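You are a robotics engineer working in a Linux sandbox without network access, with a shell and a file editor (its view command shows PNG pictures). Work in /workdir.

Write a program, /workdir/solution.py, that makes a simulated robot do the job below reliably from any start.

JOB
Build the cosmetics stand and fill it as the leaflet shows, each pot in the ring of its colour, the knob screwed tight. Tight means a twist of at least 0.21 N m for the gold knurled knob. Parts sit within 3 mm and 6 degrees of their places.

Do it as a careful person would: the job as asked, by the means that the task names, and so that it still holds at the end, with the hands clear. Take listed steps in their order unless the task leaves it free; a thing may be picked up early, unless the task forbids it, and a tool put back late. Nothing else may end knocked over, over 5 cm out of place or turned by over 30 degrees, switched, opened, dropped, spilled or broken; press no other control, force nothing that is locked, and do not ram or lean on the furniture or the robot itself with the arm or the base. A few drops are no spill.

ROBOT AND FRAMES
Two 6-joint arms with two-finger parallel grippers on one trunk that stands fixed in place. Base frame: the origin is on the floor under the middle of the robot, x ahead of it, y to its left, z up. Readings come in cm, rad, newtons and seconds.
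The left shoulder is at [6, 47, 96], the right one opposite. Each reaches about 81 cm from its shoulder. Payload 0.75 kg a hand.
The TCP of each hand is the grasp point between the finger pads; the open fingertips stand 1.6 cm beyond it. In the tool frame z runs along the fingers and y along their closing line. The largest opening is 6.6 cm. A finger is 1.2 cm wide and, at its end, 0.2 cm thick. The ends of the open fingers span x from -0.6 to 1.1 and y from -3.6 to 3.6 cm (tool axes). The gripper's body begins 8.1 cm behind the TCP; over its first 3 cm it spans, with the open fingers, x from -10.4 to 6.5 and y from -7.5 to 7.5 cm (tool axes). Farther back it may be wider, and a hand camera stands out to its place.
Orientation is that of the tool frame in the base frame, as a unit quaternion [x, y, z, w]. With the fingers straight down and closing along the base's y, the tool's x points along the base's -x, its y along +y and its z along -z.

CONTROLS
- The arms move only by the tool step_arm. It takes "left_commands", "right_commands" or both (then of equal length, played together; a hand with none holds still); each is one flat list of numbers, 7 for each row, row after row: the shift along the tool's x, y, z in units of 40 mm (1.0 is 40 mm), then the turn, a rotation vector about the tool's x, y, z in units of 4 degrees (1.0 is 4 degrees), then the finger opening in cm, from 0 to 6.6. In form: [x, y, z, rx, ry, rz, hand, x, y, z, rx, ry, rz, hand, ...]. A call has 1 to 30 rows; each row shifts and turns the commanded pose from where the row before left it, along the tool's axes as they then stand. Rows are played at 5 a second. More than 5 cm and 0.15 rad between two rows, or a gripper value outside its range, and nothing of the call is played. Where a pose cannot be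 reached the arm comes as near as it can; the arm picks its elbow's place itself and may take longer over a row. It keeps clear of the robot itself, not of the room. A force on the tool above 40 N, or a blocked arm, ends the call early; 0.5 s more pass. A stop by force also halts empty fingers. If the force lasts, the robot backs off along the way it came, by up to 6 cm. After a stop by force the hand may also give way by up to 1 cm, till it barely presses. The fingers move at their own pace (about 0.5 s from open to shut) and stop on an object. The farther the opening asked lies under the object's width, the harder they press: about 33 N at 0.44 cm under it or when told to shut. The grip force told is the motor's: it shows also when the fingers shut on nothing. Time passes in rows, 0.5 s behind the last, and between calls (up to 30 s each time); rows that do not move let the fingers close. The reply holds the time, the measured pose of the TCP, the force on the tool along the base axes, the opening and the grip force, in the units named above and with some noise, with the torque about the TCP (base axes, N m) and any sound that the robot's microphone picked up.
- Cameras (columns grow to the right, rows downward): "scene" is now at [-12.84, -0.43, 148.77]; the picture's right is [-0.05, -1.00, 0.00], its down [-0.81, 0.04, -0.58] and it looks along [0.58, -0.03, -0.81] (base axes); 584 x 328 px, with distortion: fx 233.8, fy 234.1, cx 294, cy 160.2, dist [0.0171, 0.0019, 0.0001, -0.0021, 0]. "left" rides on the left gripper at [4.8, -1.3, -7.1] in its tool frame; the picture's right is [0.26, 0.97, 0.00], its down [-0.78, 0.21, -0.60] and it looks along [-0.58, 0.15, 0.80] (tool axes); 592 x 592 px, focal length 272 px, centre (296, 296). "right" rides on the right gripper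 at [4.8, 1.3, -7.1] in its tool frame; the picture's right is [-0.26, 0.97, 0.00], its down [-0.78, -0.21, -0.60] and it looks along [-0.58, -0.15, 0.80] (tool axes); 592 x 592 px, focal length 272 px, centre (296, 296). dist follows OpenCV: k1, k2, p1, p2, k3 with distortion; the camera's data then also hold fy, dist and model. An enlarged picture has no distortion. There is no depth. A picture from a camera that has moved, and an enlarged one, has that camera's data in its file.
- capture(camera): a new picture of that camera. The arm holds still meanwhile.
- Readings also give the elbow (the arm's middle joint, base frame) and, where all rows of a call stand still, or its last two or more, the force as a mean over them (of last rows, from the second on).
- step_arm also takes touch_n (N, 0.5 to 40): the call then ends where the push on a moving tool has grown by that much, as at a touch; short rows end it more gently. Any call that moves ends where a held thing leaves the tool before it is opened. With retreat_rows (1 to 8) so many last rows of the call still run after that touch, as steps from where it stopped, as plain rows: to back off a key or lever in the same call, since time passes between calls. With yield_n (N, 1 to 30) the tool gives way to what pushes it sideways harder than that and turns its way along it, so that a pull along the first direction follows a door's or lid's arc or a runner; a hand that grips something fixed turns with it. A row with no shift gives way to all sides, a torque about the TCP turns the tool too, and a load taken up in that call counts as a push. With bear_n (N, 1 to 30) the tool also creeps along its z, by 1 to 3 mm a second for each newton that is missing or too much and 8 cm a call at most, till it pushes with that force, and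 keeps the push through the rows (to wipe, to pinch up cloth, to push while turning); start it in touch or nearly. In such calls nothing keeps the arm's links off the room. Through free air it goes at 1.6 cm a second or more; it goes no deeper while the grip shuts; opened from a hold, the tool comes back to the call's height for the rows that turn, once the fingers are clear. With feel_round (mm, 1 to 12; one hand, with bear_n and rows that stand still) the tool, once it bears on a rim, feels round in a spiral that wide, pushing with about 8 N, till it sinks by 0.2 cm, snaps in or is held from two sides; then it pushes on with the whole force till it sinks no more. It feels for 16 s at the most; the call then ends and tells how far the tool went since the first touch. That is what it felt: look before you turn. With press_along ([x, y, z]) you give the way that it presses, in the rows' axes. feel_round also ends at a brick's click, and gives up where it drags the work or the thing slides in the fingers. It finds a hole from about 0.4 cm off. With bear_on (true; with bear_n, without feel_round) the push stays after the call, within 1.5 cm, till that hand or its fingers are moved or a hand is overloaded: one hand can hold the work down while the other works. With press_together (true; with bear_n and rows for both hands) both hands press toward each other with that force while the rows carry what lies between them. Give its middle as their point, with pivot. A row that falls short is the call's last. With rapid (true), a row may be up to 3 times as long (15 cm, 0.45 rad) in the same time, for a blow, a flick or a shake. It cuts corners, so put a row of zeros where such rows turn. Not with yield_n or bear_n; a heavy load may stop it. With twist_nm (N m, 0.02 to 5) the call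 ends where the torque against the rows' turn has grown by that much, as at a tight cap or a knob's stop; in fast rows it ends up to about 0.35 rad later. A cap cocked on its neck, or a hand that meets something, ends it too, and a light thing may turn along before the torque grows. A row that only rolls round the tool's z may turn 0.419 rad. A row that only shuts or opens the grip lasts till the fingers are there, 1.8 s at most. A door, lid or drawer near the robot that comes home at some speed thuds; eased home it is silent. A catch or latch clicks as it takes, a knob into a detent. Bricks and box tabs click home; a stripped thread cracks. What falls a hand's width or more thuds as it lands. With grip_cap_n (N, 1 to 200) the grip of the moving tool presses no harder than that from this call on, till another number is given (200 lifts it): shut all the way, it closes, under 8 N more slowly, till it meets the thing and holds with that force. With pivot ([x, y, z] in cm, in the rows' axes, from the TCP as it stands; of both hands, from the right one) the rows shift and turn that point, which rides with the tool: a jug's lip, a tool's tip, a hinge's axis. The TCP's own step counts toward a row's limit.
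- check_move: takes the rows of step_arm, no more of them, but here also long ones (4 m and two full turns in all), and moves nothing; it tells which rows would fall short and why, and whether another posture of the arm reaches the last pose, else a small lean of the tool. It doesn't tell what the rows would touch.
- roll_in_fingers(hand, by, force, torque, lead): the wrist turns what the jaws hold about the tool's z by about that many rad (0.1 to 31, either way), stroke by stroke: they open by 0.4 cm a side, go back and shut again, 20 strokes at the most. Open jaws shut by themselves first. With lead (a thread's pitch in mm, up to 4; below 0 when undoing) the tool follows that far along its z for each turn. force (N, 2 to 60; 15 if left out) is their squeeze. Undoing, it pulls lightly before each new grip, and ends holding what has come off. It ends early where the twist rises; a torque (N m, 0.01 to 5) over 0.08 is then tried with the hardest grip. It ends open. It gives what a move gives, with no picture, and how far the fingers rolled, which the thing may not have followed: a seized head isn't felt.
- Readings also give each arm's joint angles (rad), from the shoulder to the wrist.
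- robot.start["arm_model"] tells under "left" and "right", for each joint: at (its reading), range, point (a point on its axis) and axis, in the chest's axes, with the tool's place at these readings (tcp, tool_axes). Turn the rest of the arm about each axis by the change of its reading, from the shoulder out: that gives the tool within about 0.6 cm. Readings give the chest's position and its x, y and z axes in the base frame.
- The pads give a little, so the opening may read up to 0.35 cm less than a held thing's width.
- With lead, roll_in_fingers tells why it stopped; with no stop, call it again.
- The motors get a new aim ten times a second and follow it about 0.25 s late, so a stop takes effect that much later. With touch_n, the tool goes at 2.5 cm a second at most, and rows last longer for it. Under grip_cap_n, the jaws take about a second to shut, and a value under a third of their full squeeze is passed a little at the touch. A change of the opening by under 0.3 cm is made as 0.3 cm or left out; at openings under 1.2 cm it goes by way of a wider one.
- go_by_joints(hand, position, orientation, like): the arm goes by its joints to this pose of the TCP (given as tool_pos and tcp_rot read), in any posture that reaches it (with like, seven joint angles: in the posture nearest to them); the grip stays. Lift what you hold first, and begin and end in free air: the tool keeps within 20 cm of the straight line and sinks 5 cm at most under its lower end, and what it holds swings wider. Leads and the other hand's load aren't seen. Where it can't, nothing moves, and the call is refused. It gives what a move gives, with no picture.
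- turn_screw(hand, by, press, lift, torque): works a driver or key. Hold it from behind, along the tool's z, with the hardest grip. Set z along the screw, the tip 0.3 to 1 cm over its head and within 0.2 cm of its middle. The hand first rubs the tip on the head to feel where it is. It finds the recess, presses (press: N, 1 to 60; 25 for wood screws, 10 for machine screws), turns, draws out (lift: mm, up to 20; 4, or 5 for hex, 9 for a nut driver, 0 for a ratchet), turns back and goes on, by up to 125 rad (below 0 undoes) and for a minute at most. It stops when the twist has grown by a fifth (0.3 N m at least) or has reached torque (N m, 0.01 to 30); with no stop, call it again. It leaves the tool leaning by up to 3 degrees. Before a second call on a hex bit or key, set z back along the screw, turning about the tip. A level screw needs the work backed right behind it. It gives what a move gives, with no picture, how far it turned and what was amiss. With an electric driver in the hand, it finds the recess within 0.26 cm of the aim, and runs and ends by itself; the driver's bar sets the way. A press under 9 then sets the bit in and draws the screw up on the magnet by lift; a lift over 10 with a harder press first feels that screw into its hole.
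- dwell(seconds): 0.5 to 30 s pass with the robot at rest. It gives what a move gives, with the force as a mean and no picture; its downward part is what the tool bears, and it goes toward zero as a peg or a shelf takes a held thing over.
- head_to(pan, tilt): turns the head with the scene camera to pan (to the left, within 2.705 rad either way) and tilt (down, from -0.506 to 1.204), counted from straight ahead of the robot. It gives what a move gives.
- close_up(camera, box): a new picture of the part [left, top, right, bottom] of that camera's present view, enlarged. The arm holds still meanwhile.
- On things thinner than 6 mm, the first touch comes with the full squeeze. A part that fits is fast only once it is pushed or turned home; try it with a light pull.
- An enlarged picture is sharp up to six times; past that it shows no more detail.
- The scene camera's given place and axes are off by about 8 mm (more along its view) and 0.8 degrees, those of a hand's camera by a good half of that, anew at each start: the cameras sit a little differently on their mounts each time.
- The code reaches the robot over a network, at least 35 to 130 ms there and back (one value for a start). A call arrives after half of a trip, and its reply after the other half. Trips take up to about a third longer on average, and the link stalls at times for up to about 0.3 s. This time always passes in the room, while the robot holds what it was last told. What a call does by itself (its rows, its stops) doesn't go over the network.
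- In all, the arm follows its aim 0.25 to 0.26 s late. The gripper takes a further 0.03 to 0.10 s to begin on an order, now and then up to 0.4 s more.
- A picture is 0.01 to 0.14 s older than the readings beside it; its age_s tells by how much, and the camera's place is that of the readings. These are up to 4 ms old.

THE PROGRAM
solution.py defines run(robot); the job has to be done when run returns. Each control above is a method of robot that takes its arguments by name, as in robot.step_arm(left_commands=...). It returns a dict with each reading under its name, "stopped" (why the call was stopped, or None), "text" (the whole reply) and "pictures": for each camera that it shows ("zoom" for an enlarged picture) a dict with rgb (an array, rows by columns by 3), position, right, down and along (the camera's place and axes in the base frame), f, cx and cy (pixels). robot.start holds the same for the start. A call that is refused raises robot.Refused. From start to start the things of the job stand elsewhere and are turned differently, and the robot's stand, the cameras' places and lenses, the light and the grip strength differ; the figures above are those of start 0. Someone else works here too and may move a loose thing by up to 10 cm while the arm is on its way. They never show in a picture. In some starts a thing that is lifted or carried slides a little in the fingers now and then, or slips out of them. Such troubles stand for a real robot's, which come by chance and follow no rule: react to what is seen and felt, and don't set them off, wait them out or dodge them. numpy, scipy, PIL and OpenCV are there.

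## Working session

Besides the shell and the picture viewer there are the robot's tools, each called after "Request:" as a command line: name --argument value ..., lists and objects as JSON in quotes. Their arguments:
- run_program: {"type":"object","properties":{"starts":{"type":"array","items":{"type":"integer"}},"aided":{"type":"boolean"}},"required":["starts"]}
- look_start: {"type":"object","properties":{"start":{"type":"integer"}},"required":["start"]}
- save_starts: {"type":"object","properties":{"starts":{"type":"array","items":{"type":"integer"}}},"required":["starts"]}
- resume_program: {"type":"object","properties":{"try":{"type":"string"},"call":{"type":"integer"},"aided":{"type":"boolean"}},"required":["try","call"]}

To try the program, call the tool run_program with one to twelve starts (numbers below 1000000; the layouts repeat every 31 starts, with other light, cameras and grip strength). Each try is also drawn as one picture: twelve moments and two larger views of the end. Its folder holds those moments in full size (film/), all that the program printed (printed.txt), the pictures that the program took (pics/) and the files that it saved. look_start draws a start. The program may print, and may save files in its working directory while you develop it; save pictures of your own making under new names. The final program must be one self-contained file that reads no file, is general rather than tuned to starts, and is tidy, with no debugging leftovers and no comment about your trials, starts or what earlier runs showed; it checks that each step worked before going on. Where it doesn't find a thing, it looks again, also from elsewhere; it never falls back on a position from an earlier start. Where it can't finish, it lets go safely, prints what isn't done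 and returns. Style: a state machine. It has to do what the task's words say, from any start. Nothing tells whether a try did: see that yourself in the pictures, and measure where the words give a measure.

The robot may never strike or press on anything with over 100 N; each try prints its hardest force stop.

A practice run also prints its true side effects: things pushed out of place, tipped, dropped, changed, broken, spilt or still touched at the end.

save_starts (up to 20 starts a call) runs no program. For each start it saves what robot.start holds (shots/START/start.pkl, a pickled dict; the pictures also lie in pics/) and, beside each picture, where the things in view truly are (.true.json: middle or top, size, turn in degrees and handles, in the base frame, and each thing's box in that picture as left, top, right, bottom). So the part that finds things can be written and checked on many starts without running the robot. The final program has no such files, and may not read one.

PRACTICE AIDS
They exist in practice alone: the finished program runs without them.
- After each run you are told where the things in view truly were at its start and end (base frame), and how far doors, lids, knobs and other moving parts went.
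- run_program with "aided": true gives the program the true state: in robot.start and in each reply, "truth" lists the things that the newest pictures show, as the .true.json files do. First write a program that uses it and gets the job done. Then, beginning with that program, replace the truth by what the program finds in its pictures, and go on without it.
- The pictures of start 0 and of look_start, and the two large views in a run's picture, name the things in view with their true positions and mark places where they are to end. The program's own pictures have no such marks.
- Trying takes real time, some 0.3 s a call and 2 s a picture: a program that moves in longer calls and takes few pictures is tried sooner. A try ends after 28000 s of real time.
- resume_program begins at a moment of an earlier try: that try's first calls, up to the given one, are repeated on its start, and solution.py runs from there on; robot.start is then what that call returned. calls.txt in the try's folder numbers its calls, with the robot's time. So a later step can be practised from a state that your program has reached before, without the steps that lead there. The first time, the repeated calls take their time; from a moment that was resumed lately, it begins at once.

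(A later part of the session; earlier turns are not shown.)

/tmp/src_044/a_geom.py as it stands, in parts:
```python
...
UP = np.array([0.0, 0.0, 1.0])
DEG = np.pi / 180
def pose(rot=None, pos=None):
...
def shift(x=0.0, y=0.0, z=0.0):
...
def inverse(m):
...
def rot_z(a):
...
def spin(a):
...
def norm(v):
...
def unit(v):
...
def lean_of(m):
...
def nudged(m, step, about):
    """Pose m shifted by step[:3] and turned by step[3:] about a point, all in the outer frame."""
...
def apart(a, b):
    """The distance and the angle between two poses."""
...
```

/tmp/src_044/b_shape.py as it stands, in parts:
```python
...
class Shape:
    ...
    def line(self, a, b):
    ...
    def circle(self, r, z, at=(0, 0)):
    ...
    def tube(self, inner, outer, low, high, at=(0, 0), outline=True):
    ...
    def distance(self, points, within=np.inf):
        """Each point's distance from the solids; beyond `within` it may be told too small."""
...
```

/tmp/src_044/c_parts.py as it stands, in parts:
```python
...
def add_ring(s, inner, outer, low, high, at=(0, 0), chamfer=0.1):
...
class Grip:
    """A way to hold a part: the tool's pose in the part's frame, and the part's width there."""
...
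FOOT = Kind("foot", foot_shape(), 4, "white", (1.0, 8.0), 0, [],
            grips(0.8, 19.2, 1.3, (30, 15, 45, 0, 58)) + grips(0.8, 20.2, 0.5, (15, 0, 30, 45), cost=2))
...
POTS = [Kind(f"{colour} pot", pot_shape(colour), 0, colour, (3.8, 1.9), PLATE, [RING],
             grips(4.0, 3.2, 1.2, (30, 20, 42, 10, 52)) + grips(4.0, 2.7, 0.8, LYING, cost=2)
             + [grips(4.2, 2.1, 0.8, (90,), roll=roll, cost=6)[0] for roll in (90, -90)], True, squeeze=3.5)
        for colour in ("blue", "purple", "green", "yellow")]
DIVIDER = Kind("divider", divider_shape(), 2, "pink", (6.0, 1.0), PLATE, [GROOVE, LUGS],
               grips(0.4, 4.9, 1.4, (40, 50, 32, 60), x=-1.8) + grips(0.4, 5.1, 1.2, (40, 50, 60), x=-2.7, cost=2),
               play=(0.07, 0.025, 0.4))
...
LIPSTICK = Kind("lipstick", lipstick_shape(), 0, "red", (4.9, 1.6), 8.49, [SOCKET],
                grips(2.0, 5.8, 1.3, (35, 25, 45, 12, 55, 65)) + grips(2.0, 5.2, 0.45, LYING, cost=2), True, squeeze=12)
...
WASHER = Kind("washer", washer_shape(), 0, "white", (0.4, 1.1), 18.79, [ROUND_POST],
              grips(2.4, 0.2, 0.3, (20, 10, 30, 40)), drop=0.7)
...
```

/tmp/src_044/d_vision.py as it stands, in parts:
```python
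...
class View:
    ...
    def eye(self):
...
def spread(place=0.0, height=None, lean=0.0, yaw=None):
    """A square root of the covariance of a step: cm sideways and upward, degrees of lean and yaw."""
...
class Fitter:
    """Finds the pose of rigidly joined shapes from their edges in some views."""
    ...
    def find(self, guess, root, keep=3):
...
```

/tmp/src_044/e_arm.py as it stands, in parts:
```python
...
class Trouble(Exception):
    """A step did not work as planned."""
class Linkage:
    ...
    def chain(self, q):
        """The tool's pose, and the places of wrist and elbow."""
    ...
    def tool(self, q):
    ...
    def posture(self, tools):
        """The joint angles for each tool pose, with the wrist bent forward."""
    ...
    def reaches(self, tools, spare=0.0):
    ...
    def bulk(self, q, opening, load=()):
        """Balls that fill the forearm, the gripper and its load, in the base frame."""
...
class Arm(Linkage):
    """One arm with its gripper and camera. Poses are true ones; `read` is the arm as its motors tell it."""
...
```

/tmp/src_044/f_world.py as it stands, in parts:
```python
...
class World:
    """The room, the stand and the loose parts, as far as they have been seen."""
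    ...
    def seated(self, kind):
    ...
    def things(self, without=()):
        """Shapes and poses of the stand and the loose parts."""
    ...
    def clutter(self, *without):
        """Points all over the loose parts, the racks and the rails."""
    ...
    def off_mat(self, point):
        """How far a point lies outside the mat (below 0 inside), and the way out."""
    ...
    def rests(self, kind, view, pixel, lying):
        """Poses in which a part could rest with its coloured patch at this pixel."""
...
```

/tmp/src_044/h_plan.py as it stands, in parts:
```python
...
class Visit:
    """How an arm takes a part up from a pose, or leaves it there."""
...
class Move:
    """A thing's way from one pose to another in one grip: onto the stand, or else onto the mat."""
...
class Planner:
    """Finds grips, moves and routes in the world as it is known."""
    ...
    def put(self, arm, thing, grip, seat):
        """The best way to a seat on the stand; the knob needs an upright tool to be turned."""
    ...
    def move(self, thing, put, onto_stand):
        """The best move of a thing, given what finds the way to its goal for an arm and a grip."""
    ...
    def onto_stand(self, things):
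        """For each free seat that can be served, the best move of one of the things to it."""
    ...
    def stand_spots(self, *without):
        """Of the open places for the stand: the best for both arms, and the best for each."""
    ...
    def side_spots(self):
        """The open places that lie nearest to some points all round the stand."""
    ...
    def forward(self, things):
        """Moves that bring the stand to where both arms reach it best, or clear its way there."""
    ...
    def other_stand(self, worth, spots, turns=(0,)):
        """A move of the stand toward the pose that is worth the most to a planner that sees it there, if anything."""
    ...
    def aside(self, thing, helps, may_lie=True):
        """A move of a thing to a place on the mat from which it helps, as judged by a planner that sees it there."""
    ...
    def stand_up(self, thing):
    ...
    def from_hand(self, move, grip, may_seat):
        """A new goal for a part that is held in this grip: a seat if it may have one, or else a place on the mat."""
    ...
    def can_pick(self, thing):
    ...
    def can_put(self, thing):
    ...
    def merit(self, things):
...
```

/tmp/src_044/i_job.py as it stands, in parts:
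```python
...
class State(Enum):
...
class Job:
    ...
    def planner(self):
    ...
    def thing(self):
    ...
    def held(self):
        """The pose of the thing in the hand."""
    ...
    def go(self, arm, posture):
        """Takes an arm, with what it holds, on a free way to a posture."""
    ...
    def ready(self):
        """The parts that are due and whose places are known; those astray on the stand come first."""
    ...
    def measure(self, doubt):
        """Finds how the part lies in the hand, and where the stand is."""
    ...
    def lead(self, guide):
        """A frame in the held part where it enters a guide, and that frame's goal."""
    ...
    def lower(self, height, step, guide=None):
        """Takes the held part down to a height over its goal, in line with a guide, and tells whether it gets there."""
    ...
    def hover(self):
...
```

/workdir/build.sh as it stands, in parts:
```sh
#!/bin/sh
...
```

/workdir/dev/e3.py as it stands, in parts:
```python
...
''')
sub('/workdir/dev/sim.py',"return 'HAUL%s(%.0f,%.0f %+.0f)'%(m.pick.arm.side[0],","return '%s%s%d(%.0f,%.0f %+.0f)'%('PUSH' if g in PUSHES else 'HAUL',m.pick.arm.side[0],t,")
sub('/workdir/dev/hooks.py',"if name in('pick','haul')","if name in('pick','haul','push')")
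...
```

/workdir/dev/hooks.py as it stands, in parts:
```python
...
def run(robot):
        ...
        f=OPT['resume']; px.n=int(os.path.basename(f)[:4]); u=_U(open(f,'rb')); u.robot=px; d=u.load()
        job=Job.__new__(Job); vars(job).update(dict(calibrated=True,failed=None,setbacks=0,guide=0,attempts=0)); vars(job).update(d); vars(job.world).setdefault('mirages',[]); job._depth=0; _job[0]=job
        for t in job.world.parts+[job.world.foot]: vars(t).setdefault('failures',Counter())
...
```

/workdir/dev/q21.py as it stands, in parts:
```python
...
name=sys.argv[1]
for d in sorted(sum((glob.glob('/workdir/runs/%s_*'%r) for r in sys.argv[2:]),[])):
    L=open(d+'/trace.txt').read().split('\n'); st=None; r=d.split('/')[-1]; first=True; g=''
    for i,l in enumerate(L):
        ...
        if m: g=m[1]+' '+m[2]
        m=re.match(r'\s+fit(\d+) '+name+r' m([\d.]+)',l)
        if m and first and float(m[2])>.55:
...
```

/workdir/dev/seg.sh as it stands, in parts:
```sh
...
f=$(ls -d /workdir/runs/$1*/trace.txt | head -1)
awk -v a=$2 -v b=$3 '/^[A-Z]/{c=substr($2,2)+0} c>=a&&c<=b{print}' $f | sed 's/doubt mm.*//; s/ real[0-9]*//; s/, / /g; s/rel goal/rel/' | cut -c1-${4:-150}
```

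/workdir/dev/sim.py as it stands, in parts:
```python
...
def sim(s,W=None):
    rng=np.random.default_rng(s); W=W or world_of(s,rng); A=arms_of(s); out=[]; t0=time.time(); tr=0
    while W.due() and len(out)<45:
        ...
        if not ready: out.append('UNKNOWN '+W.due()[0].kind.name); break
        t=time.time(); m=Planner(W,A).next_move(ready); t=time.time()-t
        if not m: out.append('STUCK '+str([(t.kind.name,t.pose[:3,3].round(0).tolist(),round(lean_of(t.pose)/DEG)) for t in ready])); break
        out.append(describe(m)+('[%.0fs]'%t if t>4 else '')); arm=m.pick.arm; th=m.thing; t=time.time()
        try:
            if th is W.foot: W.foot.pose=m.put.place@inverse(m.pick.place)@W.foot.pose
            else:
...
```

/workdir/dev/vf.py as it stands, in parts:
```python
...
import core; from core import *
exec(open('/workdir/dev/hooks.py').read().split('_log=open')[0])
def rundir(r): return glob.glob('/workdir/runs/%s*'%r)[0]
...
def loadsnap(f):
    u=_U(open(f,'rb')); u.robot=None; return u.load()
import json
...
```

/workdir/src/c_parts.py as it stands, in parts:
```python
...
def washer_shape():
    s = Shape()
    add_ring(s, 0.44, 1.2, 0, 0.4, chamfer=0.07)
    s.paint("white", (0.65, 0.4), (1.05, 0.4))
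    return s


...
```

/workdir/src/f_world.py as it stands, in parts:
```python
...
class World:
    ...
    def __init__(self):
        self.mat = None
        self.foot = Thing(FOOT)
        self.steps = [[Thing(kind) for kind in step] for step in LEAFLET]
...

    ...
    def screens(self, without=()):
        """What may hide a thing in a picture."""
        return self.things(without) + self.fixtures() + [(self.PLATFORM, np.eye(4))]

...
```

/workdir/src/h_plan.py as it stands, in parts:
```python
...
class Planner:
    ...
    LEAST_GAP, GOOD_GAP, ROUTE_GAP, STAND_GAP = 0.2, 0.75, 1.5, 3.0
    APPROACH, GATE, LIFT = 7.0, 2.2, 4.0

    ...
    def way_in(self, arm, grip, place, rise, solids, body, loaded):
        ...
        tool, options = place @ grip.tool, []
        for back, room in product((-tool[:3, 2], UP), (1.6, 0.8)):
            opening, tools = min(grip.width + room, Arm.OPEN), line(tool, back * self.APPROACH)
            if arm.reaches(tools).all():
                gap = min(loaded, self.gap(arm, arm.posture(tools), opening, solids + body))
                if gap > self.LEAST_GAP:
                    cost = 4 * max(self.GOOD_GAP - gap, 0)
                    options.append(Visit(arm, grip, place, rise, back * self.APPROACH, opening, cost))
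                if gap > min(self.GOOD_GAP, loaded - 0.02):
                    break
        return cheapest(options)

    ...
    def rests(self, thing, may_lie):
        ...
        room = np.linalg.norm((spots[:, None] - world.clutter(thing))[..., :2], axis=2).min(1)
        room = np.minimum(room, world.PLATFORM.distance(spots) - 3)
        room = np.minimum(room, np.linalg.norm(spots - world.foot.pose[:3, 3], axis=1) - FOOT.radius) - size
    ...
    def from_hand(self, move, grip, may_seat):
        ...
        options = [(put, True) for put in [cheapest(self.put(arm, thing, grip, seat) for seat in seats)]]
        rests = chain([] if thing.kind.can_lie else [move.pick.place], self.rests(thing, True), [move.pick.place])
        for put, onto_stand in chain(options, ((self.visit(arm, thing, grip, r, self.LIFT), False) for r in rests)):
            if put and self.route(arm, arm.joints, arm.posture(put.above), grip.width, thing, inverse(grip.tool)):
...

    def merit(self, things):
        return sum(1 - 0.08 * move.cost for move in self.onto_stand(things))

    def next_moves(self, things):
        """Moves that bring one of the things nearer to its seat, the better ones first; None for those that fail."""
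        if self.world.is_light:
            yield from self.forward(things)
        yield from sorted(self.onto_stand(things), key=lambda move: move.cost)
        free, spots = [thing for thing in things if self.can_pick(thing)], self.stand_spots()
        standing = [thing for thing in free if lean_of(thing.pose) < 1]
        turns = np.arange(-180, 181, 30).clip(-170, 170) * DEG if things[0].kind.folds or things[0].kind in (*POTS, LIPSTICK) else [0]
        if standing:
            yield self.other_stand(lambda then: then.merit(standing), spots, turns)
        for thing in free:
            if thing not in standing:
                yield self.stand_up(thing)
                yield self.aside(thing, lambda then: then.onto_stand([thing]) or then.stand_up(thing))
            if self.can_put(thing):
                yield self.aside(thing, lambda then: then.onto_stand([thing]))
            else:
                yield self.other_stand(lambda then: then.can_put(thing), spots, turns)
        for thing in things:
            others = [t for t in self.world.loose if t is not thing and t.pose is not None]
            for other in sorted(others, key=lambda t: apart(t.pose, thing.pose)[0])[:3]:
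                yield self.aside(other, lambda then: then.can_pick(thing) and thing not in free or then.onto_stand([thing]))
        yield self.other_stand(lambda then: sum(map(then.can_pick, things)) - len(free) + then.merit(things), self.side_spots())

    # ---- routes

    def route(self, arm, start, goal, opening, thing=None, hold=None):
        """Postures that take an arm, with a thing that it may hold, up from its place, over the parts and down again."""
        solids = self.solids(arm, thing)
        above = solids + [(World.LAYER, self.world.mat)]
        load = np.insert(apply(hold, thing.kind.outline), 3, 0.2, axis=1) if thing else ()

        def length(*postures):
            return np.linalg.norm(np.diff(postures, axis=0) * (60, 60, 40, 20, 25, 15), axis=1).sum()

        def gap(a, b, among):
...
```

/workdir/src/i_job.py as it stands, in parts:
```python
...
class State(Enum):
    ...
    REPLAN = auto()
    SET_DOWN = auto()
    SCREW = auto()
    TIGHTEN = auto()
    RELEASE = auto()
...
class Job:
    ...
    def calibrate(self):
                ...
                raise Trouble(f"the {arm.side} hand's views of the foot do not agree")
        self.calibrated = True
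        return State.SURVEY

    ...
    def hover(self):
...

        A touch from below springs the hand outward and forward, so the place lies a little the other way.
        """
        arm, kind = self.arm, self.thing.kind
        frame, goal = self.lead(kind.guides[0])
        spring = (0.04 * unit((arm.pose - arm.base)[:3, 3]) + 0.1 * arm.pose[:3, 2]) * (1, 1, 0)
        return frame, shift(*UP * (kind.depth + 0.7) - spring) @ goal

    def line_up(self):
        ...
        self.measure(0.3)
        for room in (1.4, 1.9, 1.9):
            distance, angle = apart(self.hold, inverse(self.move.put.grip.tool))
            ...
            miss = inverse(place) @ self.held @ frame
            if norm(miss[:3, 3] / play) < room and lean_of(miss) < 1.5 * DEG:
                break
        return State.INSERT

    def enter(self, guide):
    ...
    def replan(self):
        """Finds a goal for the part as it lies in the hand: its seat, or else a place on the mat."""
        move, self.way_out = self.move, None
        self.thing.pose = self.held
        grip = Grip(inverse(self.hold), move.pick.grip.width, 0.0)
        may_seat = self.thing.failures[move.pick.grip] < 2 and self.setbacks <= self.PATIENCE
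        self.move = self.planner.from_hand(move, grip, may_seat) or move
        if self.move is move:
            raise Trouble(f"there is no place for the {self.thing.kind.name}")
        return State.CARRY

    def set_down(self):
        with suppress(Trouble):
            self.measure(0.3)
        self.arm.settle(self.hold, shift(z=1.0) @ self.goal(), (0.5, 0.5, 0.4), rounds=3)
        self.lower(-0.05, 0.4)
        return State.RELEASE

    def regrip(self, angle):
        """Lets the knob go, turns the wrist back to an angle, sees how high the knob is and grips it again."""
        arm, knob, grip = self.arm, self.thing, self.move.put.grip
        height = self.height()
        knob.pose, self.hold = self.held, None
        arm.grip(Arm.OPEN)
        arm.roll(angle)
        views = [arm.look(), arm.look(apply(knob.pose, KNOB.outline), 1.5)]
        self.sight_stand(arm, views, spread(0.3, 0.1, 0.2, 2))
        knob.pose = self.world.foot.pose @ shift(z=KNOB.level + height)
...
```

```bash
cd /workdir/dev; cat ed.py; cat > e1.py <<'E'
from ed import *
sub('c_parts','''    add_ring(s, 0.44, 1.2, 0, 0.4, chamfer=0.07)
''','''    add_ring(s, 0.44, 1.2, 0, 0.4, chamfer=0.07)
''')
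sub('h_plan','''        for back, room in product((-tool[:3, 2], UP), (1.6, 0.8)):
            opening, tools = min(grip.width + room, Arm.OPEN), line(tool, back * self.APPROACH)
            if arm.reaches(tools).all():
                gap = min(loaded, self.gap(arm, arm.posture(tools), opening, solids + body))
                if gap > self.LEAST_GAP:
                    cost = 4 * max(self.GOOD_GAP - gap, 0)
                    options.append(Visit(arm, grip, place, rise, back * self.APPROACH, opening, cost))
                if gap > min(self.GOOD_GAP, loaded - 0.02):
                    break
''','''        for way, room in product((-tool[:3, 2], UP), (1.6, 0.8)):
            back = next((way * far for far in self.APPROACHES if arm.reaches(line(tool, way * far)).all()), None)
            if back is not None:
                opening = min(grip.width + room, Arm.OPEN)
                gap = min(loaded, self.gap(arm, arm.posture(line(tool, back)), opening, solids + body))
                if gap > self.LEAST_GAP:
                    cost = 4 * max(self.GOOD_GAP - gap, 0) + 0.4 * (self.APPROACHES[0] - norm(back))
                    options.append(Visit(arm, grip, place, rise, back, opening, cost))
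                if gap > min(self.GOOD_GAP, loaded - 0.02):
                    break
''')
sub('h_plan','APPROACH, GATE, LIFT = 7.0, 2.2, 4.0','APPROACHES, GATE, LIFT = (7.0, 4.5), 2.2, 4.0')
sub('h_plan','''        rests = chain([] if thing.kind.can_lie else [move.pick.place], self.rests(thing, True), [move.pick.place])
''','''        rests = [] if thing.kind is WASHER else [move.pick.place] * (not thing.kind.can_lie) + self.rests(thing, True)
''')
sub('i_job','''    SET_DOWN = auto()
''','''    SET_DOWN = auto()
    PUT_BACK = auto()
''')
sub('i_job','''        A touch from below springs the hand outward and forward, so the place lies a little the other way.
        """
        arm, kind = self.arm, self.thing.kind
        frame, goal = self.lead(kind.guides[0])
        spring = (0.04 * unit((arm.pose - arm.base)[:3, 3]) + 0.1 * arm.pose[:3, 2]) * (1, 1, 0)
''','''        A touch from below springs the hand outward and forward, so the place lies a little the other way.
        """
        arm, kind = self.arm, self.thing.kind
        frame, goal = self.lead(kind.guides[0])
        spring = (0.04 * unit((arm.pose - arm.base)[:3, 3]) + arm.pose[:3, :3] @ (-0.05, 0, 0.1)) * (1, 1, 0)
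''')
sub('i_job','''        for room in (1.4, 1.9, 1.9):''','''        for room in (1.4, 1.7, 1.9, 2.2, 2.6):''')
sub('i_job','''            if norm(miss[:3, 3] / play) < room and lean_of(miss) < 1.5 * DEG:
                break
        return State.INSERT
''','''            if norm(miss[:3, 3] / play) < room and lean_of(miss) < room * DEG:
                return State.INSERT
        raise Trouble(f"the {self.thing.kind.name} does not come to rest over its place")
''')
sub('i_job','''        """Finds a goal for the part as it lies in the hand: its seat, or else a place on the mat."""
        move, self.way_out = self.move, None
        self.thing.pose = self.held
        grip = Grip(inverse(self.hold), move.pick.grip.width, 0.0)
        may_seat = self.thing.failures[move.pick.grip] < 2 and self.setbacks <= self.PATIENCE
        self.move = self.planner.from_hand(move, grip, may_seat) or move
        if self.move is move:
            raise Trouble(f"there is no place for the {self.thing.kind.name}")
        return State.CARRY

    def set_down(self):
        with suppress(Trouble):
            self.measure(0.3)
        self.arm.settle(self.hold, shift(z=1.0) @ self.goal(), (0.5, 0.5, 0.4), rounds=3)
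        self.lower(-0.05, 0.4)
        return State.RELEASE
''','''        """Finds a goal for the part as it lies in the hand: its seat, or else a place on the mat."""
        move, thing, self.way_out = self.move, self.thing, None
        thing.pose, grip = self.held, Grip(inverse(self.hold), move.pick.grip.width, 0.0)
        swivelled = thing.kind is WASHER and apart(grip.tool, move.pick.grip.tool)[1] > 15 * DEG
        may_seat = thing.failures[move.pick.grip] < 2 and self.setbacks <= self.PATIENCE and not swivelled
        self.move = self.planner.from_hand(move, grip, may_seat) or move
        return State.PUT_BACK if self.move is move else State.CARRY

    def touch_down(self):
        self.arm.settle(self.hold, shift(z=1.0) @ self.goal(), (0.5, 0.5, 0.4), rounds=3)
        self.lower(-0.05, 0.4)
        return State.RELEASE

    def set_down(self):
        with suppress(Trouble):
            self.measure(0.3)
        return self.touch_down()

    def put_back(self):
        """Takes the hand back to where it took the part; what bears the part there sets it straight."""
        pick = self.move.pick
        self.move, self.hold = Move(self.thing, pick, pick, False), inverse(pick.grip.tool)
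        self.go(self.arm, self.arm.posture(pick.above))
        self.way_out = pick.above
        return self.touch_down()
''')
E
python3 e1.py; grep -n "APPROACH\b" ../src/*.py; cat > opt.py <<'E'
def patch(j):
    orig=Arm.play
    def play(self,aims,**k):
        a=self.aim; orig(self,aims,**k)
        if j.hold is not None and j.move.onto_stand and len(aims)<9:
            f,p=j.hover(); T('     play',len(aims),'daim',_r((self.aim-a)[:3,3]),'miss',_r((j.held@f-p)[:3,3]),'q-aim',_r((self.read.posture(self.read_pose)-self.read.posture(self.aim))*1000,0))
    Arm.play=play
OPT=dict(resume='/workdir/runs/044_start29/snap/1057_LINE_UP.pk', patch=patch, stop=lambda j,s: s is State.CHOOSE and j.world.seated(WASHER))
E
cd ..; ./build.sh dev/hooks.py
```

```text
def sub(f,a,b,n=1):
    f=f if f.startswith('/') else '/workdir/src/'+f
    s=open(f).read(); assert a in s,(f,a); open(f,'w').write(s.replace(a,b) if n==0 else s.replace(a,b,n))
def between(f,a,b,new):
    f=f if f.startswith('/') else '/workdir/src/'+f
    s=open(f).read(); i=s.index(a); j=s.index(b,i) if b else len(s); open(f,'w').write(s[:i]+new+s[j:])
../src/h_plan.py:55:    APPROACH, GATE, LIFT = 7.0, 2.2, 4.0
../src/h_plan.py:79:            opening, tools = min(grip.width + room, Arm.OPEN), line(tool, back * self.APPROACH)
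../src/h_plan.py:84:                    options.append(Visit(arm, grip, place, rise, back * self.APPROACH, opening, cost))
2732 solution.pyTraceback (most recent call last):
  File "/workdir/dev/e1.py", line 2, in <module>
    sub('c_parts','''    add_ring(s, 0.44, 1.2, 0, 0.4, chamfer=0.07)
    ~~~^^^^^^^^^^^^^^^^^^^^^^^^^^^^^^^^^^^^^^^^^^^^^^^^^^^^^^^^^^^^^^
    ''','''    add_ring(s, 0.44, 1.2, 0, 0.4, chamfer=0.07)
    ^^^^^^^^^^^^^^^^^^^^^^^^^^^^^^^^^^^^^^^^^^^^^^^^^^^^^^^
    ''')
    ^^^^
  File "/workdir/dev/ed.py", line 3, in sub
    s=open(f).read(); assert a in s,(f,a); open(f,'w').write(s.replace(a,b) if n==0 else s.replace(a,b,n))
      ~~~~^^^
FileNotFoundError: [Errno 2] No such file or directory: '/workdir/src/c_parts'
```

```bash
cd /workdir/dev; python3 - <<'E'
s=open('e1.py').read()
i=s.index("sub('c_parts'"); j=s.index("sub('h_plan'")
s=s[:i]+'''sub('c_parts',"""    add_ring(s, 0.44, 1.2, 0, 0.4, chamfer=0.07)
""","""    s.tube(0.44, 1.2, 0.07, 0.33, outline=False)
    s.tube(0.51, 1.2, 0, 0.4)
    for r, z in ((1.2, 0), (0.51, 0), (0.44, 0.07), (0.44, 0.33), (0.51, 0.4), (1.2, 0.4)):
        s.circle(r, z)
""")
sub('c_parts',"def add_ring(s, inner, outer, low, high, at=(0, 0), chamfer=0.1):\\n","def add_ring(s, inner, outer, low, high, at=(0, 0)):\\n    chamfer = 0.1\\n")
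'''+s[j:]
open('e1.py','w').write(s)
s=open('ed.py').read().replace("'/workdir/src/'+f","'/workdir/src/'+f.replace('.py','')+'.py'"); open('ed.py','w').write(s)
E
python3 e1.py; grep -n "APPROACH\b" ../src/*.py; cd ..; ./build.sh dev/hooks.py; cd dev; cat > q23.py <<'E'
import vf,sys,glob,re
from core import *
name=sys.argv[1]; rows=[]
for d in sorted(sum((glob.glob('/workdir/runs/%s_*'%r) for r in sys.argv[2:]),[])):
    L=open(d+'/trace.txt').read().split('\n'); st=None; r=d.split('/')[-1]; first=True
    for i,l in enumerate(L):
        if l and l[0]!=' ': st=l.split()[0]; first=True
        m=re.match(r'\s+fit(\d+) '+name+r' m([\d.]+)',l)
        if m and st=='INSERT' and float(m[2])>.55 and ' foot ' in L[i+1] and first:
            n=int(m[1]); a=vf.loadfit(r,n); b=vf.loadfit(r,n+1); tool=a['views'][0].tool; first=False
            fit=Fitter(a['views'],a['bodies'],a['others']+[a['screen']],WASHER.middle).find(a['pose'],spread(.15,.15,2))
            rel=inverse(b['pose'])@fit.pose; off=b['pose'][:3,:2]@rel[:2,3]; fw=unit(-tool[:3,0]*(1,1,0)); sd=np.cross(UP,fw)
            rows.append((off@fw,off@sd,a['match'],fit.match))
print(name,'mean',np.mean(rows,0).round(3),'sd',np.std(rows,0).round(3))
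E
python3 q23.py washer 038 042 044
```

```text
2747 solution.py
washer mean [-0.051  0.012  0.86   0.86 ] sd [0.046 0.028 0.048 0.045]
```

```bash
cd /workdir/dev; cp /tmp/src_044/c_parts.py ../src/c_parts.py; python3 - <<'E'
from ed import *
f='/workdir/dev/sim.py'
sub(f,"rng=np.random.default_rng(s); W=W or world_of(s,rng); A=arms_of(s); out=[]; t0=time.time(); tr=0",
"""rng=np.random.default_rng(s); seed=s//1000; W=W or world_of(s%1000,rng); A=arms_of(s%1000); out=[]; t0=time.time(); tr=0
    if seed:
        for a in A: a.base=nudged(a.base,rng.normal(size=6)*[.6,.6,.3,.003,.003,.003],a.base[:3,3])
        d=shift(*rng.normal(size=2)*1.0); W.mat=d@W.mat
        for t in W.parts+[W.foot]: t.pose=d@t.pose
    meddle=set(rng.integers(0,20,2)) if seed else ()""")
sub(f,"        t=time.time(); m=Planner","""        if len(out) in meddle:
            th=ready[rng.integers(len(ready))]
            for _ in range(30 if th.kind not in (DIVIDER,WASHER) else 0):
                p=shift(*rot_z(rng.uniform(0,7))[:2,0]*rng.uniform(3,10))@th.pose; old=th.pose; th.pose=None
                ok=norm((p-W.foot.pose)[:2,3])>FOOT.radius+th.kind.radius+1 and np.linalg.norm((W.clutter()-p[:3,3])[:,:2],axis=1).min()>th.kind.radius+1 and W.off_mat(p[:3,3])[0]<-th.kind.radius and W.off_mat(old[:3,3])[0]<0 and lean_of(p)<.1
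                th.pose=p if ok else old
                if ok: break
        if seed: pickle.dump_to=None
        t=time.time(); m=Planner""".replace("        if seed: pickle.dump_to=None\n",""))
sub(f,"if th is W.foot: W.foot.pose=m.put.place@inverse(m.pick.place)@W.foot.pose",
"if th is W.foot: W.foot.pose=shift(*rng.normal(size=2)*.4*(seed>0))@m.put.place@inverse(m.pick.place)@W.foot.pose@spin(rng.normal()*.06*(seed>0))")
sub(f,"        if not m: out.append(","        if not m:\n            import vf; vf._P(open('/tmp/stuck_%d.pk'%s,'wb')).dump(dict(world=W,bases=[a.base for a in A]))\n        if not m: out.append(")
E
grep -n "def truth" -A8 surv0.py | head -14; ls ../shots | tr '\n' ' '; cd ..; ./build.sh dev/hooks.py; cd dev; OMP_NUM_THREADS=1 OPENBLAS_NUM_THREADS=1 nohup nice python3 sim.py $(for k in $(seq 0 30); do echo $((1000+k)); done) > /tmp/sim1.txt 2>&1 &
```

```text
3:def truth(s):
4-    out={}
5-    for f in glob.glob(f'/workdir/shots/{s}/pics/*.true.json'):
6-        for t in json.load(open(f))['things']: out[(t['name'],tuple(t['centre']))]=t
7-    return list(out.values())
8-import glob
9-S=(2,8,9,10,15,17,19)
10-def scene(s):
11-    """mosaic view corrected by the true foot"""
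0 1 10 11 12 13 14 15 16 17 18 19 2 3 4 5 6 7 8 9 2743 solution.py
```

Request:
resume_program --try "044_start29" --call 1057

```text
start 29: the program ran to its end; ended at 1454 s after 21 calls; force stops 0; side effects: none; picture: runs/045_start29/film.png
truly, at the start (base frame, cm): cream stand foot middle [50.4, 3.5, 85.3], turned -83.0 degrees; grooved cream column middle [27.9, -13.8, 77.5], turned -61.0 degrees; small green pot middle [35.4, -43.7, 76.1], turned 72.0 degrees; pink divider middle [55.0, -14.2, 78.0], turned 0.0 degrees; red lipstick middle [45.7, -47.1, 75.0], turned -159.0 degrees; small blue pot middle [31.4, -20.5, 77.1], turned -68.0 degrees; pink divider middle [55.0, -18.2, 78.0], turned 0.0 degrees; red lipstick middle [48.1, -27.7, 78.6], turned 69.0 degrees; small yellow pot middle [33.4, 5.0, 77.1], turned -106.0 degrees; pink divider middle [55.0, -22.2, 78.0], turned 0.0 degrees; red lipstick middle [40.3, -41.9, 75.0], turned 165.0 degrees; small purple pot middle [52.8, -44.2, 76.1], turned -121.0 degrees; pink divider middle [55.0, -26.2, 78.0], turned 0.0 degrees; red lipstick middle [28.8, -27.8, 77.6], turned 172.0 degrees; cream lipstick tray middle [57.2, 37.2, 76.3], turned -167.0 degrees; gold spacer middle [27.7, 25.3, 75.0], turned 90.0 degrees
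truly, at the end (base frame, cm): cream stand foot middle [38.3, 0.8, 85.3], turned 128.0 degrees; small green pot middle [32.7, 1.5, 78.1], turned 155.0 degrees; pink divider middle [42.3, 3.9, 79.0], turned -142.0 degrees; small blue pot middle [37.5, -4.9, 78.1], turned 106.0 degrees; pink divider middle [35.0, 5.1, 79.0], turned -52.0 degrees; red lipstick middle [38.8, 5.8, 87.1], turned -27.0 degrees; pink divider middle [34.2, -2.3, 79.0], turned 38.0 degrees; red lipstick middle [33.3, 1.3, 87.1], turned -34.0 degrees; small purple pot middle [39.0, 6.4, 78.1], turned -117.0 degrees; pink divider middle [41.4, -3.3, 79.0], turned 128.0 degrees; red lipstick middle [37.7, -4.2, 87.1], turned -27.0 degrees; cream lipstick tray middle [38.3, 0.8, 84.3], turned -141.0 degrees; pink top dish middle [38.3, 0.8, 93.0], turned 39.0 degrees; white knob washer middle [38.3, 0.7, 94.0], turned -51.0 degrees; gold knurled knob middle [49.5, 25.3, 76.3], turned 166.0 degrees
not done: 1 x knob
```

```bash
cd /workdir; cat runs/045_start29/trace.txt | sed -E 's/ +/ /g; s/ doubt mm.*//' | cut -c1-170 | head -40; cat /tmp/sim1.txt | cut -c1-200; pgrep -fa sim.py | cut -c1-60
```

```text
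resumed /workdir/runs/044_start29/snap/1057_LINE_UP.pk time 1435.0
LINE_UP c1057 t1435 real1811 
 fit001 washer m0.77 n364 moved [-0.06, -0.02, -0.03] [-0.0, -0.1, -0.0]
 fit002 foot m0.74 n1279 moved [0.06, -0.03, -0.07] [0.1, 0.0, 0.5]
 play 5 daim [0.13, -0.13, -1.48] miss [-0.16, -0.18, 0.44] q-aim [-4.0, 5.0, 8.0, 2.0, -2.0, -6.0]
 play 5 daim [0.18, 0.15, -0.45] miss [0.0, 0.03, 0.22] q-aim [-4.0, 1.0, 9.0, 5.0, -2.0, -10.0]
 settle True rounds 2 miss [-0.02, 0.02, 0.22] [0.0, -0.2, 0.2]
 fit003 washer m0.76 n365 moved [-0.0, 0.0, 0.0] [0.0, 0.1, -0.0]
 fit004 foot m0.78 n1194 moved [-0.03, 0.01, 0.05] [0.0, 0.1, -0.0]
INSERT c1063 t1440 real1823 
 glide c1064 [0.0, 0.0, -1.91] got [-0.02, -0.06, -1.94] F [0.0, -1.0, 6.0] w 2.19 rel goal [-0.03, -0.01, 0.72] [-0.0, -0.0, 0.0]
 fit005 washer m0.89 n249 moved [-0.01, 0.01, 0.01] [0.2, 0.2, 0.0]
 fit006 foot m0.76 n1202 moved [0.0, 0.01, -0.03] [0.0, 0.0, -0.1]
RELEASE c1066 t1443 real1834 
 play 1 daim [0.0, 0.0, 0.0] miss [0.01, -0.08, -1.84] q-aim [-4.0, 5.0, 7.0, 3.0, -2.0, -8.0]
 grip 4.0 -> 3.99 0.0 tool moved [-0.08, 0.04, -0.07]
 glide c1068 [-1.53, 1.88, 7.27] got [-1.58, 2.11, 5.13] F [1.0, -2.0, -7.0] w 3.99 
 fit007 foot m0.78 n1536 moved [-0.01, 0.04, 0.04] [0.0, 0.0, -0.3]
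 fit008 washer m0.99 n152 moved [0.02, -0.01, 0.04] [-0.1, -0.1, -0.0]
 fit009 washer m0.99 n151 moved [0.02, -0.03, 0.0] [-0.0, -0.0, 0.0]
SURVEY c1070 t1448 real1844 
 swing c1071 off 2.6 cm 2.8 deg got [0.02, 0.06, 0.11] dt 2.4
CHOOSE c1078 t1453 real1853 
END c1078 t1453 real1853
1000 21s 28 
1001 20s 24 
1002 28s 26 
1003 20s 23 
1004 28s 26 
1005 27s 24 
1006 20s 22 
1007 32s 24 
1008 27s 27 
1009 25s 24 
1010 23s 29 
1011 26s 27 
1012 30s 25 
1013 20s 24 
1014 27s 24 
1015 32s 25 
1016 33s 25 
1017 22s 23 
1018 27s 26 
1019 24s 24 
Traceback (most recent call last):
  File "/workdir/dev/sim.py", line 81, in <module>
    for s in sys.argv[1:]: sim(int(s))
                           ~~~^^^^^^^^
  File "/workdir/dev/sim.py", line 48, in sim
    rng=np.random.default_rng(s); seed=s//1000; W=W or world_of(s%1000,rng); A=arms_of(s%1000); out=[]; t0=time.time(); tr=0
                                                       ~~~~~~~~^^^^^^^^^^^^
  File "/workdir/dev/sim.py", line 12, in world_of
    dv=sorted(named('divider'),key=lambda t:-t['centre'][1]); a=(dv[0]['yaw']*DEG+np.pi/2)%np.pi-np.pi/2
                                                                 ~~^^^
IndexError: list index out of range
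```

Request:
save_starts --starts '[20,21,22,23,24,25,26,27,28,29,30]'

```text
shots/20: start.pkl, pics/000_scene.true.json, pics/000_right.true.json, pics/000_left.true.json
shots/21: start.pkl, pics/000_scene.true.json, pics/000_right.true.json, pics/000_left.true.json
shots/22: start.pkl, pics/000_scene.true.json, pics/000_right.true.json, pics/000_left.true.json
shots/23: start.pkl, pics/000_scene.true.json, pics/000_right.true.json, pics/000_left.true.json
shots/24: start.pkl, pics/000_scene.true.json, pics/000_right.true.json, pics/000_left.true.json
shots/25: start.pkl, pics/000_scene.true.json, pics/000_right.true.json, pics/000_left.true.json
shots/26: start.pkl, pics/000_scene.true.json, pics/000_right.true.json, pics/000_left.true.json
shots/27: start.pkl, pics/000_scene.true.json, pics/000_right.true.json, pics/000_left.true.json
shots/28: start.pkl, pics/000_scene.true.json, pics/000_right.true.json, pics/000_left.true.json
shots/29: start.pkl, pics/000_scene.true.json, pics/000_right.true.json, pics/000_left.true.json
shots/30: start.pkl, pics/000_scene.true.json, pics/000_right.true.json, pics/000_left.true.json
```

```bash
cd /workdir; for r in 044_start29 044_start30; do grep -B7 "TROUBLE the hand does not get" runs/$r/trace.txt | sed -E 's/ +/ /g; s/ doubt mm.*//; s/ real[0-9]+//' | cut -c1-130; done; python3 dev/stat.py 044 2>&1 | cut -c1-220 | tail -30
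```

```text
CHOOSE c98 t147 
PICK c98 t147 column r57 cost 2.3 from [29.6, -14.0, 74.0] lean 0
 fit003 column m0.76 n1039 moved [0.08, -0.06, 0.1] [0.3, 0.3, 0.5]
 settle False rounds 4 miss [-0.09, 0.11, 0.04] [-0.1, -0.1, 0.1]
 glide c105 [0.92, -1.89, -1.47] got [0.21, -0.98, -1.05] F [3.0, 16.0, 5.0] w 5.59 
 glide c106 [0.94, -1.35, -0.75] got [0.0, -0.01, -0.0] F [2.0, 14.0, 4.0] w 5.59 
 glide c107 [1.06, -1.56, -0.91] got [0.01, -0.01, 0.01] F [2.0, 14.0, 4.0] w 5.59 
 TROUBLE the hand does not get to the column
--
CHOOSE c119 t173 
PICK c119 t173 column r65 cost 2.8 from [29.7, -14.0, 74.1] lean 0
 fit004 column m0.88 n325 moved [-0.07, 0.04, 0.0] [-0.4, -0.0, -0.1]
 settle True rounds 1 miss [-0.09, 0.0, 0.07] [0.2, 0.0, -0.3]
 glide c123 [-0.05, 0.09, -2.65] got [-0.03, 0.04, -1.82] F [-2.0, -10.0, 5.0] w 5.59 
 glide c124 [-0.02, 0.05, -1.43] got [0.0, 0.02, -0.01] F [-2.0, -9.0, 4.0] w 5.59 
 glide c125 [-0.02, 0.03, -1.72] got [-0.0, 0.02, -0.01] F [-3.0, -9.0, 4.0] w 5.59 
 TROUBLE the hand does not get to the column
 swing c952 off 2.3 cm 2.7 deg got [0.06, 0.07, 0.04] dt 2.0
CHOOSE c959 t1225 
PICK c959 t1225 washer l20 cost 3.6 from [43.1, 26.9, 75.7] lean 0
 fit282 washer m0.84 n264 moved [-0.02, 0.1, 0.06] [-0.1, -0.0, 0.0]
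 settle True rounds 2 miss [0.0, -0.03, 0.03] [-0.1, -0.0, -0.4]
 glide c964 [0.03, -0.88, -2.41] got [-0.14, -0.71, -2.32] F [-0.0, 2.0, 5.0] w 4.16 
 glide c965 [0.17, -0.38, -0.66] got [-0.22, -0.24, -0.93] F [-7.0, 2.0, 4.0] w 4.16 
 TROUBLE the hand does not get to the washer
044_start26 21 | divider:r32[c531] f1 F14 | washer:l20[c844] T13 F4
044_start27 28 | column:l57[c73] L4f1R2 F18 | HAUL:l30[c176] T1 F0 | divider:r40[c459] L2R1 F13 | divider:r40[c600]  F14 | divider:r32[c704] f1 F18
044_start28 27 | divider:r32[c573] f1 F18
044_start29 27 | column:r57[c98] T1 F0 | column:r65[c119] T1 F0 | lipstick:r90[c846] L3I2f2R1 F14 | dish:l20[c1003]  F13 | washer:l20[c1044] L2f1R2T2 F15 | washer:l10[c1129] L3f1R2T2 F18 | washer:l30[c1196] L4f1R16T14 F1
044_start30 26 | divider:r40[c390] L2f1 F17 | lipstick:r35[c789] f1 F9 | lipstick:r25[c824] f1 F13 | washer:l20[c959] T1 F0
044_start54 30 | blue:r30[c213] T1 F0 | divider:r32[c596] f1 F16 | divider:r32[c683]  F12 | tray:l35[c745] T1 F0
```

```bash
cd /workdir/dev; OMP_NUM_THREADS=1 OPENBLAS_NUM_THREADS=1 nohup nice python3 sim.py $(for k in $(seq 20 30); do echo $((1000+k)); done) $(for k in $(seq 0 30); do echo $((2000+k)); done) > /tmp/sim2.txt 2>&1 &
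cd /workdir/dev; cat > q24.py <<'E'
import vf,sys,glob
from core import *
def rep(tag,arm,q,op):
    b=arm.bulk(q,op); d=World.PLATFORM.distance(b[:,:3])-b[:,3]; k=d.argmin()
    print(tag,'q',q.round(2),'gap to platform %.1f'%d[k],'ball',k,len(b),b[k].round(1),'wrist',arm.chain(q)[1].round(1))
for f in sorted(glob.glob('/workdir/runs/044_start29/snap/01[0-4]*_RECOVER.pk'))+glob.glob('/workdir/runs/044_start30/snap/096*_RECOVER.pk'):
    j=vf.loadsnap(f); arm=j['move'].pick.arm; rep(f[14:],arm,arm.joints,arm.width); print('   tool',arm.pose[:3,3].round(1),arm.pose[:3,2].round(2),'goal',j['move'].pick.tool[:3,3].round(1))
rows=[]
for f in sorted(glob.glob('/workdir/runs/04[24]_*/snap/*_CARRY.pk')):
    j=vf.loadsnap(f); m=j['move']; arm=m.pick.arm
    for v in (m.pick,m.put):
        b=arm.bulk(arm.posture(v.tool),v.opening); d=World.PLATFORM.distance(b[:,:3])-b[:,3]; rows.append((round(d.min(),1),f[14:],d.argmin(),b[d.argmin()].round(1).tolist()))
for r in sorted(rows)[:10]: print(r)
E
python3 q24.py; sed -n '105,107p;123,125p' ../runs/044_start29/calls.txt | cut -c1-200
```

```text
044_start29/snap/0107_RECOVER.pk q [ 1.31  0.88  1.38 -0.63  1.68  2.54] gap to platform 0.7 ball 79 103 [19.1 -8.4 84.7  1.7] wrist [20.3  2.  91.5]
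   tool [ 28.7 -12.5  80.5] [ 0.42 -0.72 -0.55] goal [ 29.7 -14.   79.6]
044_start29/snap/0125_RECOVER.pk q [ 1.3   0.92  1.36 -0.7   1.78  2.56] gap to platform 1.0 ball 79 103 [19.9 -9.2 84.2  1.7] wrist [20.9  1.8 89.8]
   tool [ 29.7 -14.   81.3] [ 0.44 -0.79 -0.42] goal [ 29.7 -14.   79.6]
044_start30/snap/0965_RECOVER.pk q [-0.32  0.56  1.85 -0.53  0.7   1.65] gap to platform 17.5 ball 79 103 [36.5 31.9 85.6  1.7] wrist [42.9 34.4 96. ]
   tool [42.7 27.7 77.2] [-0.01 -0.34 -0.94] goal [43.  27.4 77.2]
(np.float64(0.3), '042_start23/snap/1138_CARRY.pk', np.int64(27), [18.9, -0.1, 80.6, 1.0])
(np.float64(0.4), '042_start25/snap/0408_CARRY.pk', np.int64(95), [18.6, 7.7, 85.0, 1.8])
(np.float64(0.4), '042_start25/snap/0490_CARRY.pk', np.int64(95), [18.7, 7.5, 84.9, 1.8])
(np.float64(0.4), '044_start30/snap/0328_CARRY.pk', np.int64(78), [19.3, -7.2, 84.1, 1.7])
(np.float64(0.5), '044_start27/snap/0209_CARRY.pk', np.int64(95), [19.8, -12.4, 79.5, 1.8])
(np.float64(0.6), '044_start26/snap/0464_CARRY.pk', np.int64(95), [18.8, 6.3, 85.0, 1.8])
(np.float64(0.7), '042_start21/snap/0354_CARRY.pk', np.int64(95), [19.0, 3.0, 85.0, 1.8])
(np.float64(0.7), '042_start23/snap/0599_CARRY.pk', np.int64(95), [19.0, -7.1, 85.0, 1.8])
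(np.float64(0.7), '044_start27/snap/0407_CARRY.pk', np.int64(95), [20.0, 7.8, 80.8, 1.8])
(np.float64(0.8), '042_start23/snap/0317_CARRY.pk', np.int64(27), [19.4, -30.2, 80.9, 1.0])
105 160.7 s step_arm
106 161.9 s step_arm
107 163.1 s step_arm
123 182.6 s step_arm
124 183.9 s step_arm
125 185.1 s step_arm
```

```bash
cd /workdir/dev; python3 - <<'E'
s=open('q24.py').read()
s=s.replace("World.PLATFORM.distance(b[:,:3])","World.PLATFORM.distance(b[:,:3]-off(j))").replace("def rep(","def off(j): return np.mean([(a.base-a.read.base)[:3,3] for a in j['arms']],0)\ndef rep(")
s=s.replace("rows.append((round(d.min(),1),f[14:],d.argmin(),b[d.argmin()].round(1).tolist()))","rows.append((round(float(d.min()),1),f[14:],int(d.argmin()),(b[d.argmin(),:3]-off(j)).round(1).tolist()))").replace("[:10]","[:14]")
open('q24.py','w').write(s)
E
python3 q24.py | grep -v "   tool"
```

```text
044_start29/snap/0107_RECOVER.pk q [ 1.31  0.88  1.38 -0.63  1.68  2.54] gap to platform -0.0 ball 79 103 [19.1 -8.4 84.7  1.7] wrist [20.3  2.  91.5]
044_start29/snap/0125_RECOVER.pk q [ 1.3   0.92  1.36 -0.7   1.78  2.56] gap to platform -0.5 ball 79 103 [19.9 -9.2 84.2  1.7] wrist [20.9  1.8 89.8]
044_start30/snap/0965_RECOVER.pk q [-0.32  0.56  1.85 -0.53  0.7   1.65] gap to platform 19.6 ball 79 103 [36.5 31.9 85.6  1.7] wrist [42.9 34.4 96. ]
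(-1.0, '044_start29/snap/0874_CARRY.pk', 93, [19.1, 2.1, 78.6])
(-0.9, '044_start29/snap/0146_CARRY.pk', 79, [17.9, -10.0, 83.6])
(-0.7, '044_start29/snap/0855_CARRY.pk', 91, [19.4, 3.0, 81.2])
(-0.6, '044_start27/snap/0209_CARRY.pk', 95, [18.7, -10.9, 79.4])
(-0.4, '044_start27/snap/0407_CARRY.pk', 95, [18.9, 9.3, 80.8])
(0.1, '044_start27/snap/0435_CARRY.pk', 92, [20.2, -9.3, 78.5])
(0.6, '042_start25/snap/0408_CARRY.pk', 95, [18.8, 6.8, 85.0])
(0.6, '042_start25/snap/0490_CARRY.pk', 95, [19.0, 6.6, 85.0])
(0.7, '044_start54/snap/0694_CARRY.pk', 95, [19.1, 2.6, 84.9])
(1.0, '044_start54/snap/1124_CARRY.pk', 27, [19.5, 0.9, 80.5])
(1.1, '042_start22/snap/0599_CARRY.pk', 95, [19.6, -5.0, 85.0])
(1.2, '044_start26/snap/0464_CARRY.pk', 95, [19.7, 7.3, 85.0])
(1.2, '044_start29/snap/0958_CARRY.pk', 95, [20.3, 23.4, 84.0])
(1.3, '042_start21/snap/0354_CARRY.pk', 95, [19.9, 3.0, 84.9])
```

```bash
cd /workdir/dev; cat > e2.py <<'E'
from ed import *
sub('f_world','''        self.mat = None
''','''        self.mat, self.platform = None, np.eye(4)
''')
sub('f_world','[(self.PLATFORM, np.eye(4))]','[(self.PLATFORM, self.platform)]')
sub('h_plan','world.PLATFORM.distance(spots) - 3','world.PLATFORM.distance(spots - world.platform[:3, 3]) - 3')
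sub('i_job','''        self.calibrated = True
        return State.SURVEY''','''        world.platform = shift(*np.mean([(arm.base - arm.read.base)[:3, 3] for arm in self.arms], 0))
        self.calibrated = True
        return State.SURVEY''')
between('h_plan','    def merit(self, things):','    # ---- routes','''    def merit(self, things):
        return sum(1 - 0.08 * move.cost for move in self.onto_stand(things))

    def neighbours(self, thing):
        others = [t for t in self.world.loose if t is not thing and t.pose is not None]
        return sorted(others, key=lambda t: apart(t.pose, thing.pose)[0])[:3]

    def next_moves(self, things):
        """Moves that bring one of the things nearer to its seat, the better ones first; None for those that fail."""
        if self.world.is_light:
            yield from self.forward(things)
        yield from sorted(self.onto_stand(things), key=lambda move: move.cost)
        kind, free = things[0].kind, [thing for thing in things if self.can_pick(thing)]
        standing = [thing for thing in free if lean_of(thing.pose) < 1]
        turns = np.arange(-180, 181, 30).clip(-170, 170) * DEG if kind.folds or kind in (*POTS, LIPSTICK) else [0]

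        def opening(planner, thing):
            return planner.other_stand(lambda then: then.can_put(thing), planner.stand_spots(), turns)

        if standing:
            yield self.other_stand(lambda then: then.merit(standing), self.stand_spots(), turns)
        for thing in free:
            if thing not in standing:
                yield self.stand_up(thing)
                yield self.aside(thing, lambda then: then.onto_stand([thing]) or then.stand_up(thing))
            if self.can_put(thing):
                yield self.aside(thing, lambda then: then.onto_stand([thing]))
            else:
                yield opening(self, thing)
        for thing in things:
            for other in self.neighbours(thing):
                yield self.aside(other, lambda then: then.can_pick(thing) and thing not in free or then.onto_stand([thing]))
        yield self.other_stand(lambda then: sum(map(then.can_pick, things)) - len(free) + then.merit(things), self.side_spots())
        if free and not self.can_put(free[0]):
            for other in self.neighbours(self.world.foot):
                yield self.aside(other, lambda then: opening(then, free[0]))

''')
sub('/workdir/dev/vf.py',"u.robot=None; return u.load()","u.robot=None; d=u.load(); vars(d['world']).setdefault('platform',np.eye(4)); return d")
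sub('/workdir/dev/hooks.py',"vars(job.world).setdefault('mirages',[]);","vars(job.world).setdefault('platform',np.eye(4));")
E
python3 e2.py; cat > q17.py <<'E'
import vf,sim,sys,os
from core import *
os.environ['V']='1'
for ap in ((7.0,4.5),(7.0,)):
    Planner.APPROACHES=ap
    j=vf.loadsnap('/workdir/runs/044_start26/snap/0879_CHOOSE.pk'); sim.arms_of=lambda s:[setattr(a,'__class__',sim.FakeArm) or setattr(a,'joints',a.park) or a for a in j['arms']]
    sim.sim(26,j['world'])
E
python3 q17.py; cat /tmp/sim2.txt | cut -c1-200 | tr '\n' ';'
```

```text
26 3s 1 STUCK [('knob', [28.0, 10.0, 75.0], 0)]
26 4s 3 ASIDE-kno:l0/0.7 PUSHr40(32,3 +0) kno:l0/0.8
1020 37s 27 ;
```

```bash
cd /workdir/dev; cat > e3.py <<'E'
from ed import *
between('h_plan','        def opening(planner, thing):','    # ---- routes','''        def progress(then):
            return (sum(map(then.can_pick, things)) - len(free) + then.can_put(things[0]) - self.can_put(things[0])
                    + then.merit(things))

        if standing:
            yield self.other_stand(lambda then: then.merit(standing), self.stand_spots(), turns)
        for thing in free:
            if thing not in standing:
                yield self.stand_up(thing)
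                yield self.aside(thing, lambda then: then.onto_stand([thing]) or then.stand_up(thing))
            if self.can_put(thing):
                yield self.aside(thing, lambda then: then.onto_stand([thing]))
            else:
                yield self.other_stand(lambda then: then.can_put(thing), self.stand_spots(), turns)
        for thing in things:
            for other in self.neighbours(thing):
                yield self.aside(other, lambda then: then.can_pick(thing) and thing not in free or then.onto_stand([thing]))
        yield self.other_stand(progress, self.side_spots())
        for other in self.neighbours(self.world.foot):
            yield self.aside(other, lambda then: then.other_stand(progress, then.stand_spots(), turns))

''')
E
python3 e3.py; python3 q17.py; cat /tmp/sim2.txt | cut -c1-200 | tr '\n' ';'; cd ..;  echo 'OPT={}' > dev/opt.py; ./build.sh dev/hooks.py
```

```text
26 5s 3 ASIDE-kno:l0/0.7[4s] PUSHr40(32,3 +0) kno:l0/0.8
26 8s 4 PUSHl40(32,-6 +0)[4s] ASIDE-kno:l0/0.5 PUSHr40(32,3 +0) kno:l0/0.8
1020 37s 27 ;1021 35s 24 ;2754 solution.py
```

```bash
cd /workdir; ls runs | sed 's/.*start//' | sort -n | uniq | tr '\n' ' '; free -m | head -2; rm -rf /tmp/src_046; cp -r src /tmp/src_046; df -h /workdir | tail -1; du -sh runs
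```

```text
0 1 2 3 4 5 8 9 10 13 15 16 17 19 20 21 22 23 24 25 26 27 28 29 30 33 34 35 40 41 46 54                total        used        free      shared  buff/cache   available
Mem:            3984         456        2793          13        1013        3527
/dev/vda        252G   25G   57G  31% /
24G	runs
```

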